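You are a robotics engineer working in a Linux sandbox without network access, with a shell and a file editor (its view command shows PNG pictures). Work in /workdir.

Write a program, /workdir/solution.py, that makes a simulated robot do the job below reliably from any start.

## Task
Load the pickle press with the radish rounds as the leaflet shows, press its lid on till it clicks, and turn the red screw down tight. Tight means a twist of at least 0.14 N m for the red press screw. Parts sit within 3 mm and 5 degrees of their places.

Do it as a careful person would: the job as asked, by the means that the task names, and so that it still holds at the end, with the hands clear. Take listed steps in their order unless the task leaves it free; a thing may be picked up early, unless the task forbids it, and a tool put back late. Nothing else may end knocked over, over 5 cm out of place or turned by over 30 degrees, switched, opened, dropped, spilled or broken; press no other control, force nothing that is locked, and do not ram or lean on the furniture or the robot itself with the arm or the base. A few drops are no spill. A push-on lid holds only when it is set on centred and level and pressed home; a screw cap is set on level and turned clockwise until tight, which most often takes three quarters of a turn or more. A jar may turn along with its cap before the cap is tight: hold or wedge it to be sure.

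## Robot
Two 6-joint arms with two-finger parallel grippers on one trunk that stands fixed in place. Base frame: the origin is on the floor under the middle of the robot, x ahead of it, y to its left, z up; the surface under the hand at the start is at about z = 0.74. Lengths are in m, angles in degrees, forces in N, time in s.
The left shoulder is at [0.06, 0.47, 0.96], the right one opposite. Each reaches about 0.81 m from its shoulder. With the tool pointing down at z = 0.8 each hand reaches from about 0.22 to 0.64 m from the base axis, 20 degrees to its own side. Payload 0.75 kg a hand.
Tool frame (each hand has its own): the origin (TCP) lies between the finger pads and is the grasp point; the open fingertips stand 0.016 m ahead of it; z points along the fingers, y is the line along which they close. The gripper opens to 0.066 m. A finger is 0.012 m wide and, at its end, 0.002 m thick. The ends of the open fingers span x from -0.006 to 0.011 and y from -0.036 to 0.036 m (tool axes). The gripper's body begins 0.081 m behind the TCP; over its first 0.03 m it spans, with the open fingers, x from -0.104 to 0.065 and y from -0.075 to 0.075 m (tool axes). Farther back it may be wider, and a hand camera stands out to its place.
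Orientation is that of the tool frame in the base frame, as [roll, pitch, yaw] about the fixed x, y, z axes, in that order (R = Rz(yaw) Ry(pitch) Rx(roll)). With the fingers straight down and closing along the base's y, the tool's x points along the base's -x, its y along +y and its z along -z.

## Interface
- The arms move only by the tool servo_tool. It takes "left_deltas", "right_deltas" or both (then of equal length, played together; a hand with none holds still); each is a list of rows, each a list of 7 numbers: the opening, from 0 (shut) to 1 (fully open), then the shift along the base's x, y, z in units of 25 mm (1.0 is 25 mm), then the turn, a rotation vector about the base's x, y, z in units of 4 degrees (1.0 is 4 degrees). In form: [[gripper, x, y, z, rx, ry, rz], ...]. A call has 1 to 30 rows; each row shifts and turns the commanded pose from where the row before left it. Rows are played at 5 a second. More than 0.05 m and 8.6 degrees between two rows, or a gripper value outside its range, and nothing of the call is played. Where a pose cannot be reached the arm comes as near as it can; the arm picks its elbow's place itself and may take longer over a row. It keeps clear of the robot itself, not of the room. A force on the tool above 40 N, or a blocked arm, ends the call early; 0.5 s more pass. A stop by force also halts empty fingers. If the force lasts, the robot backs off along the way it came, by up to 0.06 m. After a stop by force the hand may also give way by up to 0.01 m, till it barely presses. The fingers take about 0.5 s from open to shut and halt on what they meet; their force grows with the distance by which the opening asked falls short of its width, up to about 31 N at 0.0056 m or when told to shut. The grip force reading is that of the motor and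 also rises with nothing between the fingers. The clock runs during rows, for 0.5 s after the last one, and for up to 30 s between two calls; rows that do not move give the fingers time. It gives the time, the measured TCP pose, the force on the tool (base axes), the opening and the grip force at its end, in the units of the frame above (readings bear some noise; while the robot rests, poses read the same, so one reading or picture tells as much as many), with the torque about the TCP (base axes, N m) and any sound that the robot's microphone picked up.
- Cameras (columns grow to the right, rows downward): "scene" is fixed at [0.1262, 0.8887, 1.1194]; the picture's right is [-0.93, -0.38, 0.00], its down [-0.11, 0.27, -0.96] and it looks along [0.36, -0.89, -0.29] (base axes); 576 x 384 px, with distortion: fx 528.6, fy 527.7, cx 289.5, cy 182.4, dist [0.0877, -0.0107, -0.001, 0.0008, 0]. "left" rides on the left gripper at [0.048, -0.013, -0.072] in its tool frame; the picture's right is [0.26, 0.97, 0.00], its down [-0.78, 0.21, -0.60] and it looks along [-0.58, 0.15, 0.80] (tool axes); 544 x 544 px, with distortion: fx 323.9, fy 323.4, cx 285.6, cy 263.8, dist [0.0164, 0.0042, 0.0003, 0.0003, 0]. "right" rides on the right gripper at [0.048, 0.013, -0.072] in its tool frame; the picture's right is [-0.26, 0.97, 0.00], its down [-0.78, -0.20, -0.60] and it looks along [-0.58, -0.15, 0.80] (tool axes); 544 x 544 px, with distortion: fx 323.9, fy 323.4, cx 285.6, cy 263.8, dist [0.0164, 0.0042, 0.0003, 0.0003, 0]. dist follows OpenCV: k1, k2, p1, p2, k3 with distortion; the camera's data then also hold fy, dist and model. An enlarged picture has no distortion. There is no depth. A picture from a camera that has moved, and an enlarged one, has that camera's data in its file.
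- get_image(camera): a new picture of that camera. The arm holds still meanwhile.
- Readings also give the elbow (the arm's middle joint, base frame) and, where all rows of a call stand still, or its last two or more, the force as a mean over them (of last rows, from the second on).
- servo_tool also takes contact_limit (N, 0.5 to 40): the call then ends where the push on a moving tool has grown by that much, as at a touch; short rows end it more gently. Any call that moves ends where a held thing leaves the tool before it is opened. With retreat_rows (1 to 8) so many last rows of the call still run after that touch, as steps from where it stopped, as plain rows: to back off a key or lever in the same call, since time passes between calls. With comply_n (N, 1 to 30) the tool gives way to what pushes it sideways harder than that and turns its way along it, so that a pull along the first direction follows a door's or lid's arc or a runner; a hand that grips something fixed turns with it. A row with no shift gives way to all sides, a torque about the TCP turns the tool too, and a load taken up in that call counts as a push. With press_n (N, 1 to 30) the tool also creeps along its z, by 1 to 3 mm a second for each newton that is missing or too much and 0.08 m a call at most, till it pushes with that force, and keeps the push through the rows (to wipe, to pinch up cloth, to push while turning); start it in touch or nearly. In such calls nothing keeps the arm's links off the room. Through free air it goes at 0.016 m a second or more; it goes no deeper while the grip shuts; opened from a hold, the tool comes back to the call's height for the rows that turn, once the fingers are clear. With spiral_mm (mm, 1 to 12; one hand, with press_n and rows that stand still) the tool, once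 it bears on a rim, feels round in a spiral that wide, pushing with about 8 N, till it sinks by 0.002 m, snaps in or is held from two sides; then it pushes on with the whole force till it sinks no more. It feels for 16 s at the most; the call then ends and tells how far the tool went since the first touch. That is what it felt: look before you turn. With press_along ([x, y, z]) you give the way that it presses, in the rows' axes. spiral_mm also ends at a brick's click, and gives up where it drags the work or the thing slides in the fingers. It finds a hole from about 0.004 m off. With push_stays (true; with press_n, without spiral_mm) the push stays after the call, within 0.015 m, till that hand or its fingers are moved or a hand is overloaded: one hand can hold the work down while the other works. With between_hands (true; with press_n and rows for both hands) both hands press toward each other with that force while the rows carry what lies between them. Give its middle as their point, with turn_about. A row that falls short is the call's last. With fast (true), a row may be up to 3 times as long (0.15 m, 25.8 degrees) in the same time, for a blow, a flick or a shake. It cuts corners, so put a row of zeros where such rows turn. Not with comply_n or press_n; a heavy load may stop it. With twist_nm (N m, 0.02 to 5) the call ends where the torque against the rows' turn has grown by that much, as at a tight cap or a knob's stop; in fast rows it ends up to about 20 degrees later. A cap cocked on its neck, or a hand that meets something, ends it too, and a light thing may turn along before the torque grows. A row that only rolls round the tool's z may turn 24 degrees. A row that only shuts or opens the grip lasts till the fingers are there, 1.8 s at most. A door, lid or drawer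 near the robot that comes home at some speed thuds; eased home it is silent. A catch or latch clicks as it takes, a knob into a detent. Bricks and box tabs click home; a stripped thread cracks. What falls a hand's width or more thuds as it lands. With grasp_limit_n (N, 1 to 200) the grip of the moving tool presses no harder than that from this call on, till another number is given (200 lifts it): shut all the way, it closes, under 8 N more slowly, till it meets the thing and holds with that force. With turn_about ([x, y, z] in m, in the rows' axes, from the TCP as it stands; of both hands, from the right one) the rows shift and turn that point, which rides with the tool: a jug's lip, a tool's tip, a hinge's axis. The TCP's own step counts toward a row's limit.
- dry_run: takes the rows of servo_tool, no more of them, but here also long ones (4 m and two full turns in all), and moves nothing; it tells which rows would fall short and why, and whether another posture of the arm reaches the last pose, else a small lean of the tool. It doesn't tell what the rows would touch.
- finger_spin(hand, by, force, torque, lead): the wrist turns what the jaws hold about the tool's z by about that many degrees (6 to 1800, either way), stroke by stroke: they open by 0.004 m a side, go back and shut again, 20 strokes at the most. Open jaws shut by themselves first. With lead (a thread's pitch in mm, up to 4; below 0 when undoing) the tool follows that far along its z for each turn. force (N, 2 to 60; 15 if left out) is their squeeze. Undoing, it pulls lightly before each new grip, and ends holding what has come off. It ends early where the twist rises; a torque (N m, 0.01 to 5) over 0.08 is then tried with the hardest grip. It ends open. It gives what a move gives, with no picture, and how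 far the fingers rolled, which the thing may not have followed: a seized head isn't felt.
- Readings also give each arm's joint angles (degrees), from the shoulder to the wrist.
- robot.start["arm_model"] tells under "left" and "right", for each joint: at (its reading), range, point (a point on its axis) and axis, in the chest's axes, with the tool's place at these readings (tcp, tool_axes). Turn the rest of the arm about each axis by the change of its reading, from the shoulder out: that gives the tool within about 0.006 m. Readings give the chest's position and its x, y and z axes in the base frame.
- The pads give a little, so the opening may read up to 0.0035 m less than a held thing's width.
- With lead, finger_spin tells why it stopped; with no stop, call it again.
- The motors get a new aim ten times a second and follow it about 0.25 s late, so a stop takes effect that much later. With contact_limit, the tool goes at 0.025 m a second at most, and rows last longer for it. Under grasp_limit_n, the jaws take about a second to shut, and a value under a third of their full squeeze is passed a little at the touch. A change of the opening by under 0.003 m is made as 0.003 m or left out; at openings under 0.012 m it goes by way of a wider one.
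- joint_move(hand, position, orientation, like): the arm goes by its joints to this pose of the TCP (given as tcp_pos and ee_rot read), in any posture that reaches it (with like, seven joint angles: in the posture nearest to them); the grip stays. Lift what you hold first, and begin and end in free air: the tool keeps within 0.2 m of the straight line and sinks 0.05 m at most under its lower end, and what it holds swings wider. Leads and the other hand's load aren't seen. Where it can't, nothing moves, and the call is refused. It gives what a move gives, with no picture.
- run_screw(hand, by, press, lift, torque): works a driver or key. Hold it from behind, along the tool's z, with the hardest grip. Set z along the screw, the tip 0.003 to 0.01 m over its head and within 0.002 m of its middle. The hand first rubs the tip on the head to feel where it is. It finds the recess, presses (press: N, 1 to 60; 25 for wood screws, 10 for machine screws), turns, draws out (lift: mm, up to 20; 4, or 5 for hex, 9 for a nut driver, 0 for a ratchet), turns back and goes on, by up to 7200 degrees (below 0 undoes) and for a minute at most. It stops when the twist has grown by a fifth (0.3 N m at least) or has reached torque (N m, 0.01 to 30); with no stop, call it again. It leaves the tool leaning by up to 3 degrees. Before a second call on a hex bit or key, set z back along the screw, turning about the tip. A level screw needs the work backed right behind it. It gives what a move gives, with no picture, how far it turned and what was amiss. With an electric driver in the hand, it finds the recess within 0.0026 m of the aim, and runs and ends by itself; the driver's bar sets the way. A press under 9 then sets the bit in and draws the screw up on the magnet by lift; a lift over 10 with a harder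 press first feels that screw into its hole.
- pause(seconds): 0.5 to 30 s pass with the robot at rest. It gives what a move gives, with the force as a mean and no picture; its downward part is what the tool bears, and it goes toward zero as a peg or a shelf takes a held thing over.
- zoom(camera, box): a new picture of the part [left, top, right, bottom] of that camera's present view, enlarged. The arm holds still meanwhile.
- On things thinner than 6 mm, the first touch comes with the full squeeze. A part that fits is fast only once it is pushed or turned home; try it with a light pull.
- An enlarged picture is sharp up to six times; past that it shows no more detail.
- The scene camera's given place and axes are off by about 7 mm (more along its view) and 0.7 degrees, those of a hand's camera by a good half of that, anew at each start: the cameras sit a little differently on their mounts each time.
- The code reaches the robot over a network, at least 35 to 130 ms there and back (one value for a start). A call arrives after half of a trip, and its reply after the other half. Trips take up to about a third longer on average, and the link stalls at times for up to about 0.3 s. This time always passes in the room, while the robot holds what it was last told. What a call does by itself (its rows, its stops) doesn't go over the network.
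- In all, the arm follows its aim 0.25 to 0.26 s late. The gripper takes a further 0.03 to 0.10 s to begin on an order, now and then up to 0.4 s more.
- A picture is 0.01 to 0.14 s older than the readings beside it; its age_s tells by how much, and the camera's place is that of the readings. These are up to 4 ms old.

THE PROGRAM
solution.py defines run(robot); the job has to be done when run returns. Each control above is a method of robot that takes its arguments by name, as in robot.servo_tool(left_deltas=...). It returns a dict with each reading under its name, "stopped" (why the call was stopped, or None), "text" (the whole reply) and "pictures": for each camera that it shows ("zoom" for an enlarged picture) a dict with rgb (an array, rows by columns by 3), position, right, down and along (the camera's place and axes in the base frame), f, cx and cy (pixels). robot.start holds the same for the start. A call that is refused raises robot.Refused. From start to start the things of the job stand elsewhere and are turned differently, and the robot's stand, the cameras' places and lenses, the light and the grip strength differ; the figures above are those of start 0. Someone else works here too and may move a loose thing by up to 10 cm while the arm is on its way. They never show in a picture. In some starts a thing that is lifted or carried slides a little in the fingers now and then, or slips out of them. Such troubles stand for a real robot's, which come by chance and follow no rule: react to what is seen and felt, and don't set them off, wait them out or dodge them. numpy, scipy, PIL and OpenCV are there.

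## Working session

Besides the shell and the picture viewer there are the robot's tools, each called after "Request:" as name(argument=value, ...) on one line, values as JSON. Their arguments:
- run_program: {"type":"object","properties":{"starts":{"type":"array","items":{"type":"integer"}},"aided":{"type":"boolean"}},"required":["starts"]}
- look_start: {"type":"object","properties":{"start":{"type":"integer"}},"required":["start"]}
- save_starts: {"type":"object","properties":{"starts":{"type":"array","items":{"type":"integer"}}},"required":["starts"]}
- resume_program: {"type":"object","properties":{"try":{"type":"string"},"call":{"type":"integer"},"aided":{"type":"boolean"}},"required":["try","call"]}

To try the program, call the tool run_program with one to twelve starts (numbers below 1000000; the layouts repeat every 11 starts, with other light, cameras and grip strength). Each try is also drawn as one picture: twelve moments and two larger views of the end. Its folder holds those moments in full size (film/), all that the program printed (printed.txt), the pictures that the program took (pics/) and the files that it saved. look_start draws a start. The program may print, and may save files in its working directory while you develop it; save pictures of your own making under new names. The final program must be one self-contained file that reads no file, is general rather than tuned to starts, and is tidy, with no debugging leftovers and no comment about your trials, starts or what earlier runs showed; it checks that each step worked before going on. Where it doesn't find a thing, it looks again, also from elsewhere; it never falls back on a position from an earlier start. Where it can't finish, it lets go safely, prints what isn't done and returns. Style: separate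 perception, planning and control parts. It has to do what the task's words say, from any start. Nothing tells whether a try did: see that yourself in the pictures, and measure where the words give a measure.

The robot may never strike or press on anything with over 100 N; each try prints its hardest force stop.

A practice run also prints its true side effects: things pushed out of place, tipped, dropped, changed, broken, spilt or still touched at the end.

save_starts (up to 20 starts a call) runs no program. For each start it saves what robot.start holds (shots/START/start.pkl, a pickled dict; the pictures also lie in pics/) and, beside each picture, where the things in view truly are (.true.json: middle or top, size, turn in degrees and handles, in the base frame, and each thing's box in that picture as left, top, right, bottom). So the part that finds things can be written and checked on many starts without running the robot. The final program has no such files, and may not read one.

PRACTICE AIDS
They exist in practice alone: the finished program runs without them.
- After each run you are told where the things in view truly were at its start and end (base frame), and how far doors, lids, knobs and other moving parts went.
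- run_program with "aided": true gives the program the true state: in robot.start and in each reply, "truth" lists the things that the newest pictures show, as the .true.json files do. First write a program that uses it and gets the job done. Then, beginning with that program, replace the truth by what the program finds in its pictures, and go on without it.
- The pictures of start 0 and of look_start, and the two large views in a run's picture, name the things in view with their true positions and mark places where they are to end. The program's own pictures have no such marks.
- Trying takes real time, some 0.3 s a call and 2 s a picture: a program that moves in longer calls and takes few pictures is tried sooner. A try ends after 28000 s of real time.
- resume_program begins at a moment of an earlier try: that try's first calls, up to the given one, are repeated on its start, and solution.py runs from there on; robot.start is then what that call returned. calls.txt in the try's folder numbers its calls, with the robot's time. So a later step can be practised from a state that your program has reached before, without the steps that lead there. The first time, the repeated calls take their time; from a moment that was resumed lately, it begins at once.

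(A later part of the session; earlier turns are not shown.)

```bash
cd /workdir && cat tmp/x.py && wc -l src/*.py
```

```text
def experiment(R):
    job=R.restore(Job,BLOB); w=job.world
    name=NAME; g0=GRIPS['radish']
    for k in range(24):
        force,height=[(5,15.5),(15,15.5),(5,9),(15,9)][k%4]
        g=g0._replace(force=force,height=height,tilts=range(0,11,5))
        c=job.planner.taking(name,g,w.frame(name)); h,t,hd=np.unravel_index(c.argmin(),c.shape)
        stop=pose([*job.planner.vacant[0],TABLE])
        tr=Transfer(0,HANDS[h],g,pose(rotation=rz(HEADINGS[hd]*DEG))@grasps_of(g)[t],stop); arm=job.arms[tr.hand]
        try:
            job.take(name,tr); a=w.frame(name,tr.hand); f=arm.reply[tr.hand+'_grip_force']; T=arm.pose
            arm.follow(path_between(arm.chain,arm.angles,arm.chain.solve(nudged(T,[0,.0,.06,0,0,.8])))+path_between(arm.chain,arm.chain.solve(nudged(T,[0,.0,.06,0,0,.8])),arm.angles))
            w.loosen(name,sigmas(1,2)); job.look(tr.hand,[name])
            P('RES',force,height,f,arm.width,'took',U(a,inverse(tr.grasp))[:3],'slid',U(w.frame(name,tr.hand),a))
            job.put_down(name,tr)
        except Setback as e:
            P('RES',force,height,str(e)[:90])
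            if w.held(tr.hand): w.attach(name,None)
            try: job.recover(name)
            except Unfinished as e: P('RES',e); break
   25 src/0_head.py
  166 src/a_geometry.py
  180 src/b_models.py
  234 src/c_vision.py
   71 src/d_search.py
  121 src/e_world.py
  138 src/ee_eyes.py
  290 src/f_plan.py
  201 src/g_arm.py
  232 src/h_job.py
  306 src/i_steps.py
 1964 total
```

Request:
resume_program(try="030_start118", call=114)

```text
start 118: the program ran to its end; ended at 1019 s after 400 calls; force stops 0; side effects: none; picture: runs/031_start118/film.png
truly, at the start (base frame, m): pickle press tub middle [0.461, 0.049, 0.773], turned -90.0 degrees; drain rack middle [0.295, 0.044, 0.753], turned -83.0 degrees; pressure plate middle [0.313, 0.212, 0.751], turned -91.0 degrees; radish round middle [0.288, -0.072, 0.759], turned 30.0 degrees; radish round middle [0.462, -0.094, 0.759], turned 118.0 degrees; radish round middle [0.631, 0.167, 0.751], turned 95.0 degrees; radish round middle [0.551, -0.089, 0.759], turned -164.0 degrees; pickle press lid middle [0.445, 0.214, 0.757], turned -92.0 degrees; red press screw middle [0.634, 0.083, 0.761], turned -145.0 degrees; steel tea infuser middle [0.283, -0.18, 0.762], turned -90.0 degrees; tea ball middle [0.353, -0.18, 0.751], turned -90.0 degrees; blue guest cup middle [0.423, -0.18, 0.773], turned -90.0 degrees; radish dish middle [0.423, -0.072, 0.744], turned -95.0 degrees; screw holder middle [0.565, 0.12, 0.755], turned -90.0 degrees; wooden saucer middle [0.523, -0.18, 0.746], turned -90.0 degrees; pink napkin middle [0.367, -0.38, 0.746], its own corners [[0.253, -0.289, 0.744], [0.266, -0.533, 0.753], [0.369, -0.306, 0.745], [0.502, -0.274, 0.744]], 66% lying open
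truly, at the end (base frame, m): pickle press tub middle [0.46, 0.049, 0.773], turned -90.0 degrees; drain rack middle [0.461, 0.048, 0.756], turned -90.0 degrees; pressure plate middle [0.313, 0.212, 0.751], turned -91.0 degrees; radish round middle [0.432, 0.021, 0.761], turned -158.0 degrees; radish round middle [0.297, 0.043, 0.751], turned 114.0 degrees; radish round middle [0.489, 0.021, 0.761], turned 137.0 degrees; radish round middle [0.489, 0.076, 0.761], turned 126.0 degrees; pickle press lid middle [0.445, 0.214, 0.757], turned -92.0 degrees; red press screw middle [0.634, 0.083, 0.761], turned -145.0 degrees; radish dish middle [0.423, -0.072, 0.744], turned -95.0 degrees; steel tea infuser middle [0.283, -0.18, 0.762], turned -90.0 degrees; blue guest cup middle [0.423, -0.18, 0.773], turned -90.0 degrees; pink napkin middle [0.367, -0.38, 0.746], its own corners [[0.253, -0.289, 0.744], [0.266, -0.533, 0.753], [0.369, -0.306, 0.745], [0.502, -0.274, 0.744]], 66% lying open; screw holder middle [0.565, 0.12, 0.755], turned -90.0 degrees; wooden saucer middle [0.523, -0.18, 0.746], turned -90.0 degrees; blue cup lid middle [0.62, -0.21, 0.755], turned -90.0 degrees
```

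```bash
cd /workdir && ls runs/031_start118; grep RES runs/031_start118/out.txt | cut -c1-220
```

```text
calls.txt
film
film.png
log.pkl
marks.pkl
out.txt
pics
printed.txt
solution.py
RES 5 15.5 the right arm was stopped: stopped in row 12 (right hand): the held thing left the tool; t
RES 15 15.5 14.3 0.0377 took [ 0.5 -0.  -0.5] slid [-0.   0.   0.  -0.  -0.  -0.6]
RES 5 9 7.0 0.0381 took [-0.1 -0.1  0.7] slid [ 0.  -0.  -0.  -0.   0.   0.7]
RES 15 9 12.8 0.0377 took [-0.6 -0.1 -0.1] slid [ 0.   0.  -0.1 -0.   0.  -1.2]
RES 5 15.5 6.8 0.0381 took [-0.2 -0.   1.3] slid [ 0.  -0.  -0.   0.1 -0.   0.6]
RES 15 15.5 12.7 0.0377 took [-1.2  0.   0.1] slid [ 0.  -0.  -0.1  0.   0.  -0.1]
RES 5 9 4.2 0.0385 took [-1.7 -0.1 -0.1] slid [ 0.  -0.  -0.1  0.1  0.  -0.6]
RES 15 9 12.6 0.0377 took [ 0.5 -0.1  0.6] slid [ 0.   0.  -0.  -0.   0.  -0.1]
RES 5 15.5 6.7 0.0377 took [-1.3  0.  -0.3] slid [ 0.   0.  -0.  -0.1  0.  -0.8]
RES 15 15.5 12.2 0.0374 took [-1.1  0.   0.5] slid [ 0.  -0.  -0.   0.1 -0.  -0.3]
RES 5 9 6.5 0.0377 took [-1.3 -0.1  0.8] slid [ 0.2 -0.2  2.7  0.3 -0.1 -0.7]
RES 15 9 15.9 0.0374 took [-0.9 -0.2  4.9] slid [-0.1 -0.   0.3  0.1 -0.   0.4]
RES 5 15.5 the radish 2 slipped out of the fingers
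RES 15 15.5 12.9 0.0374 took [1.8 0.  0.5] slid [ 0.   0.  -0.  -0.  -0.  -0.2]
RES 5 9 4.8 0.0377 took [0.2 0.  0.4] slid [ 0. -0. -0.  0. -0. -0.]
RES 15 9 13.0 0.0377 took [-0.4 -0.1 -0.8] slid [ 0.1 -0.1  1.   0.3 -0.  -1.1]
RES 5 15.5 4.6 0.0385 took [-1.1  0.   0.5] slid [ 0.   0.  -0.  -0.   0.  -0.7]
RES 15 15.5 12.4 0.0377 took [-0.7  0.   0.5] slid [ 0.  -0.  -0.  -0.  -0.  -0.9]
RES 5 9 4.1 0.0381 took [0.4 0.  0.6] slid [ 0.   0.  -0.  -0.1  0.  -1.1]
RES 15 9 12.5 0.0377 took [-1.1 -0.  -0.2] slid [ 0.   0.  -0.  -0.   0.  -1.2]
RES 5 15.5 7.1 0.0377 took [-1.2 -0.   1.1] slid [ 0.   0.  -0.   0.   0.  -1.4]
RES 15 15.5 13.1 0.0377 took [-1.  -0.  -0.1] slid [ 0.1 -0.  -0.1  0.   0.1 -0.9]
RES 5 9 4.4 0.0381 took [-0.1  0.1  1.3] slid [ 0.1 -0.   0.2  0.1 -0.  -1.6]
RES 15 9 12.7 0.0377 took [-0.3 -0.1  1.1] slid [ 0.  -0.  -0.   0.1  0.  -0.7]
```

```bash
cd /workdir && cat src/0_head.py src/a_geometry.py src/b_models.py
```

```text
"""Load the pickle press, press its lid on and turn the red screw down tight.

The order is the leaflet's: drain rack, four radish rounds, pressure plate,
lid, screw. The file has four parts:

  models      the shapes of the parts, of the gripper and of the arms
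  perception  shapes are fitted to the edges in the hand cameras' pictures; a
              Kalman filter turns the fits into the poses of the parts and
              into the errors of the arms' readings
  planning    grasps, viewpoints and paths that are in reach and in free air
  control     the arms' soft joints, and the steps of the job with their checks

Lengths are in metres and angles in radians; poses are 4 x 4 matrices.
"""
import collections
import functools
import itertools

import cv2
import numpy as np
from scipy import ndimage
from scipy.spatial import cKDTree
from scipy.spatial.transform import Rotation


# ----------------------------------------------------------------------------
# Models, part 1: rigid poses and shapes
# ----------------------------------------------------------------------------
MM = 1e-3
DEG = np.pi / 180
UP = np.array([0.0, 0.0, 1.0])


def unit(v):
    v = np.asarray(v, float)
    return v / np.maximum(np.linalg.norm(v, axis=-1, keepdims=True), 1e-12)


def rot(vector):
    """Rotation matrix of a rotation vector (radians)."""
    return cv2.Rodrigues(np.array(vector, float))[0]


def rotvec(matrix):
    return Rotation.from_matrix(matrix).as_rotvec()


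def axis_turn(axis, angle):
    """Rotation about a coordinate axis; an array of angles gives a stack."""
    i, j = (axis + 1) % 3, (axis + 2) % 3
    R = np.zeros(np.shape(angle) + (3, 3))
    R[..., axis, axis] = 1
    R[..., i, i] = R[..., j, j] = np.cos(angle)
    R[..., j, i], R[..., i, j] = np.sin(angle), -np.sin(angle)
    return R


rx, ry, rz = (functools.partial(axis_turn, axis) for axis in range(3))


def pose(position=(0, 0, 0), rotation=np.eye(3)):
    T = np.zeros(np.broadcast_shapes(np.shape(position)[:-1], rotation.shape[:-2]) + (4, 4))
    T[..., :3, :3], T[..., :3, 3], T[..., 3, 3] = rotation, position, 1
    return T


def inverse(T):
    return pose(-T[:3, :3].T @ T[:3, 3], T[:3, :3].T)


def carry(T, points):
    return np.asarray(points) @ T[:3, :3].T + T[:3, 3]


def nudged(T, step):
    """Pose shifted by step[:3] and turned about its own origin by step[3:]."""
    return pose(T[:3, 3] + step[:3], rot(step[3:6]) @ T[:3, :3])


def raised(T, height):
    return pose(T[..., :3, 3] + height * UP, T[..., :3, :3])


def frame_of(position, x, z):
    """Pose with that z axis, and its x axis as near to x as may be."""
    z = unit(z)
    y = unit(np.cross(z, x))
    return pose(position, np.c_[np.cross(y, z), y, z])


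def offset(T, start):
    """The step for which nudged(start, step) is T."""
    return np.r_[T[:3, 3] - start[:3, 3], rotvec(T[:3, :3] @ start[:3, :3].T)]


def sigmas(shift, turn):
    """Six standard deviations from millimetres and degrees, each one number or three."""
    return np.r_[np.broadcast_to(shift, 3) * MM, np.broadcast_to(turn, 3) * DEG]


def wrap(angle, period=2 * np.pi):
    return (angle + period / 2) % period - period / 2


def yaw_of(T):
    return np.arctan2(T[1, 0] - T[0, 1], T[0, 0] + T[1, 1])


def tilt_of(T):
    return np.arccos(np.clip(T[2, 2], -1, 1))


def circle(radius, count=36):
    a = np.arange(count) * 2 * np.pi / count
    return (radius * np.array([np.cos(a), np.sin(a)])).T


def rounded(half_x, half_y, radius):
    """Outline of a rectangle with round corners, anticlockwise."""
    arc = np.linspace(0, np.pi / 2, 5)
    return np.concatenate([
        np.c_[sx * (half_x - radius) + radius * np.cos(arc + k * np.pi / 2),
              sy * (half_y - radius) + radius * np.sin(arc + k * np.pi / 2)]
        for k, (sx, sy) in enumerate([(1, 1), (-1, 1), (-1, -1), (1, -1)])])


def oblong(half_x, half_y):
    return np.array([[1, 1], [-1, 1], [-1, -1], [1, -1]]) * [half_x, half_y]


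def ring(outline, z):
    return np.c_[outline, np.full(len(outline), z)]


class Shape:
    """A part as the cameras see it: faces that hide, and points on its edges.

    It is built in millimetres. Each edge point has a tangent, the normals of
    the two faces that meet there, a colour and a kind.
    """
    SOLID, PRINTED = range(2)

    def __init__(self):
        self.triangles = np.zeros((0, 3, 3))
        self.dots = np.zeros((0, 3))
        self._rows = []

    def _edge(self, a, b, first, second, colour, kind):
        count = int(np.ceil(np.linalg.norm(b - a) / 2.6))
        for s in (np.arange(count) + 0.5) / count:
            self._rows.append(((a + s * (b - a)) * MM, unit(b - a), first, second, colour, kind))

    def loft(self, rings, colour, closed=True, shows=True, faint=None):
        """A solid through equal-sized anticlockwise rings, from the bottom up.

        The ring with the number faint makes no edge in a picture.
        """
        rings = np.array(rings, float)
        after = np.roll(rings, -1, axis=1)
        sides = unit(np.cross(after[1:] - rings[:-1], rings[1:] - after[:-1]))
        normals = [np.tile(-UP, (rings.shape[1], 1)), *sides, np.tile(UP, (rings.shape[1], 1))]
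        for level in range(len(rings) if shows else 0):
            for k in range(rings.shape[1]):
                if level != faint:
                    self._edge(rings[level, k], after[level, k], normals[level][k],
                               normals[level + 1][k], colour, self.SOLID)
                if level < len(sides):
                    self._edge(rings[level, k], rings[level + 1, k], sides[level][k],
                               sides[level][k - 1], colour, self.SOLID)
        faces = [np.stack([rings[:-1], after[:-1], after[1:]], 2).reshape(-1, 3, 3),
                 np.stack([rings[:-1], after[1:], rings[1:]], 2).reshape(-1, 3, 3)]
        for end in (0, -1) if closed else ():
            middle = np.tile(rings[end].mean(0), (rings.shape[1], 1))
            faces.append(np.stack([rings[end], after[end], middle], 1))
        self.triangles = np.concatenate([self.triangles] + [f * MM for f in faces])
        return self

    def prism(self, outline, bottom, top, colour, **options):
        return self.loft([ring(outline, bottom), ring(outline, top)], colour, **options)

    def line(self, outline, z, colour):
        """A closed line on a level face, with that colour on its left."""
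        points = ring(outline, z)
        for a, b in zip(points, np.roll(points, -1, axis=0)):
            self._edge(a, b, UP, UP, colour, self.PRINTED)
        return self

    def done(self):
        (self.points, self.tangents, self.first, self.second,
         self.colours, self.kinds) = map(np.array, zip(*self._rows))
        return self
# ----------------------------------------------------------------------------
# Models, part 2: the parts, the gripper and the arms
# ----------------------------------------------------------------------------
TABLE = 0.74
HANDS = ("left", "right")
RADISHES = tuple(f"radish {k}" for k in range(1, 5))

# The press as the leaflet shows it: heights over the tub's foot, and the rounds' places.
RIM, INSIDE = 66 * MM, 54 * MM
LEVELS = {"rack": 3.8 * MM, "radish": 10.5 * MM, "plate": 32 * MM, "lid": 59.3 * MM,
          "screw": 106.5 * MM}
SCREW_HOME, PITCH = 95.8 * MM, 1.8 * MM
QUARTERS = oblong(28 * MM, 28 * MM)


def part_shapes():
    """The parts, each with its origin under its middle; the screw's is under its knob."""
    tub = (Shape().prism(rounded(58.1, 58.1, 8.2), 2.7, 66, "clear", closed=False)
           .prism(rounded(54.1, 54.1, 5.2), 4, 66, "clear", closed=False, shows=False)
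           .line(rounded(54.1, 54.1, 5.2), 66, "any").done())
    rack = (Shape().prism(rounded(53, 53, 2), 6.2, 7, "white")
            .prism(oblong(48.9, 1.85), 7, 25, "white")
            .prism(oblong(1.85, 48.9), 7, 14.3, "white").done())
    rack.dots = np.array([[x, y, 7] for x, y in itertools.product(
        (-40, -25, -10, 10, 25, 40), repeat=2)]) * MM
    radish = (Shape().loft([ring(circle(r), z) for r, z in
                            ((19.2, 2), (19.65, 7), (19.65, 18), (19.35, 22))], "green",
                           faint=3)
              .line(circle(17.8), 22, "white").line(circle(14.4), 22, "pink").done())
    plate = (Shape().prism(rounded(52.7, 52.7, 2), 4.2, 5.7, "yellow")
             .prism(circle(13.85), 5.7, 22, "yellow").done())
    lid = (Shape().prism(oblong(58.05, 58.05), 9, 11.9, "teal")
           .prism(oblong(53.6, 53.6), 0, 9, "teal", shows=False)
           .prism(circle(18.95), 11.9, 34, "teal").line(circle(7.35), 34, "any").done())
    turn = np.arange(48) * 2 * np.pi / 48
    star = circle(20.7 + 3 * np.cos(6 * turn) + 0.14 * np.cos(12 * turn), 48)
    screw = (Shape().prism(star, 0, 15.25, "red")
             .loft([ring(circle(r, 24), z) for r, z in ((4.55, -40.5), (7, -36), (7, 0))], "white")
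             .done())
    return {"tub": tub, "rack": rack, "plate": plate, "lid": lid, "screw": screw,
            **{name: radish for name in RADISHES}}


SHAPES = part_shapes()


def kind_of(name):
    return name.split()[0]


def other(hand):
    return HANDS[hand == "left"]


def camera_of(hand):
    return f"{hand} camera"


class Gripper:
    """The gripper's solids in the tool frame, at a given opening."""
    OPEN = 66 * MM
    TIP = np.array([2.5, 0, 16]) * MM
    # The corners of three boxes: the rail, the small camera, and the motor with the big camera.
    BODY = np.array([[[-28, -77, -110], [28, 77, -79]], [[0, -27, -100], [65, 27, -74]],
                     [[-115, -28, -230], [30, 28, -100]]]) * MM

    def __init__(self, width):
        self.half = width / 2
        self.hull = np.concatenate(
            [list(itertools.product(*box.T)) for box in self.BODY]
            + [self.finger(side, h) * MM for side in (1, -1) for h in (0, 18, 36, 54, 74)])

    def finger(self, side, height):
        """A finger's cross-section so many millimetres above its tip, anticlockwise."""
        inner = self.half / MM + 0.09 * height
        outer = self.half / MM + min(1.5 + 0.435 * height, 25)
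        corners = np.array([[7.5 + 0.2 * height, outer], [-2.5 - 0.37 * height, outer],
                            [-2.5 - 0.34 * height, inner], [7.5 + 0.29 * height, inner]])
        return ring(corners if side > 0 else corners[::-1] * [1, -1], 16 - height)

    def fingers(self):
        """The fingers' ends, which the hand's own camera sees."""
        shape = Shape()
        for side in (1, -1):
            shape.loft([self.finger(side, 38), self.finger(side, 0)], "dark", faint=0)
        return shape.done()

    def screens(self, whole):
        """Triangles that hide what lies behind the fingers, or the whole hand."""
        shape = Shape()
        for side in (1, -1):
            rings = [self.finger(side, h) for h in (88, 54, 0)]
            rings[0][[0, 3], 0] += 6
            shape.loft(rings, "dark", shows=False)
        for low, high in self.BODY / MM if whole else ():
            shape.prism(oblong(*(high - low)[:2] / 2) + (high + low)[:2] / 2, low[2], high[2],
                        "dark", shows=False)
        return shape.triangles

    def distance(self, points):
        """About how far points in the tool frame lie outside the gripper."""
        x, y, z = np.ascontiguousarray(np.moveaxis(points, -1, 0), np.float32)
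        height, side = np.minimum(16 * MM - z, 74 * MM), np.abs(y) - np.float32(self.half)
        finger = [0.95 * np.maximum(x - 7.5 * MM - 0.27 * height, -2.5 * MM - 0.36 * height - x),
                  0.92 * np.maximum(side - np.minimum(1.5 * MM + 0.435 * height, 25 * MM),
                                    0.09 * height - side), -height]
        boxes = [[np.maximum(low - v, v - high) for v, low, high in zip((x, y, z), *box)]
                 for box in self.BODY.astype(np.float32)]
        return np.sqrt(np.min([sum(np.maximum(gap, 0) ** 2 for gap in gaps)
                               for gaps in [finger] + boxes], 0))


class Chain:
    """An arm's joints: waist, shoulder, elbow, forearm roll, wrist pitch, wrist roll."""
    UPPER = np.array([0.06, 0.0, 0.3])
    FOREARM = 0.3
    HAND = 0.2
    SHIFT = np.arctan2(UPPER[0], UPPER[2])
    LOWEST = np.array([-120, -95, SHIFT / DEG + 18, -120, 20, -165]) * DEG
    HIGHEST = np.array([120, 66, 160, 120, 118, 165]) * DEG

    def __init__(self, model, chest):
        self.shoulder = np.add(chest, model["point"][1])

    def forward(self, q):
        forearm = rz(q[0]) @ ry(q[1] + q[2])
        tool = forearm @ rz(q[3]) @ ry(q[4]) @ rz(q[5])
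        return pose(self.shoulder + rz(q[0]) @ ry(q[1]) @ self.UPPER
                    + self.FOREARM * forearm[:, 2] + self.HAND * tool[:, 2], tool)

    def solve(self, T):
        """The angles that reach a pose (or a stack of poses), or stretch toward it."""
        x, y, z = np.moveaxis(T[..., :3, 3] - self.HAND * T[..., :3, 2] - self.shoulder, -1, 0)
        upper = np.hypot(self.UPPER[0], self.UPPER[2])
        bend = np.arccos(np.clip((x * x + y * y + z * z - upper ** 2 - self.FOREARM ** 2)
                                 / (2 * upper * self.FOREARM), -1, np.cos(10 * DEG)))
        slant = np.arctan2(np.hypot(x, y), z) - np.arctan2(self.FOREARM * np.sin(bend),
                                                           upper + self.FOREARM * np.cos(bend))
        waist = np.arctan2(y, x)
        W = ry(-slant - bend) @ rz(-waist) @ T[..., :3, :3]
        return np.stack([waist, slant - self.SHIFT, bend + self.SHIFT,
                         np.arctan2(W[..., 1, 2], W[..., 0, 2]),
                         np.arccos(np.clip(W[..., 2, 2], -1, 1)),
                         np.arctan2(W[..., 2, 1], -W[..., 2, 0])], -1)

    def slopes(self, q):
        """The tool's step for a step of each joint."""
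        here = self.forward(q)
        return np.stack([offset(self.forward(q + step), here) / 1e-6
                         for step in 1e-6 * np.eye(6)], 1)

    def forearm(self, q):
        """Points from the elbow to the wrist."""
        return self.shoulder + (ry(q[1]) @ self.UPPER + np.linspace(0, self.FOREARM, 5)[:, None]
                                * ry(q[1] + q[2])[:, 2]) @ rz(q[0]).T

    def torques(self, q):
        """What the weight of the links puts on the joints, per unit of a link's weight."""
        def energy(angles):
            elbow, middle = self.forearm(angles)[[0, 2], 2]
            return elbow / 2 + middle + carry(self.forward(angles), [-0.01, 0, -0.12])[2]

        return (energy(q) - np.array([energy(q + step) for step in 1e-6 * np.eye(6)])) / 1e-6

    def allows(self, q):
        return ((q > self.LOWEST) & (q < self.HIGHEST)).all(-1)

    def bearing(self, point):
        """The direction in which the arm reaches out to that point."""
        return np.arctan2(*(point - self.shoulder)[1::-1])


def stated_pose(reply, hand):
    turned = Rotation.from_euler("xyz", reply[f"{hand}_ee_rot"], degrees=True)
    return pose(reply[f"{hand}_tcp_pos"], turned.as_matrix())


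def tool_pose(position, bearing, tilt=0.0, roll=0.0):
    """Fingers down, then tilted outward along the bearing; the camera rides on the near side."""
    return pose(position, rz(bearing) @ ry(np.pi - tilt) @ rz(roll))
```

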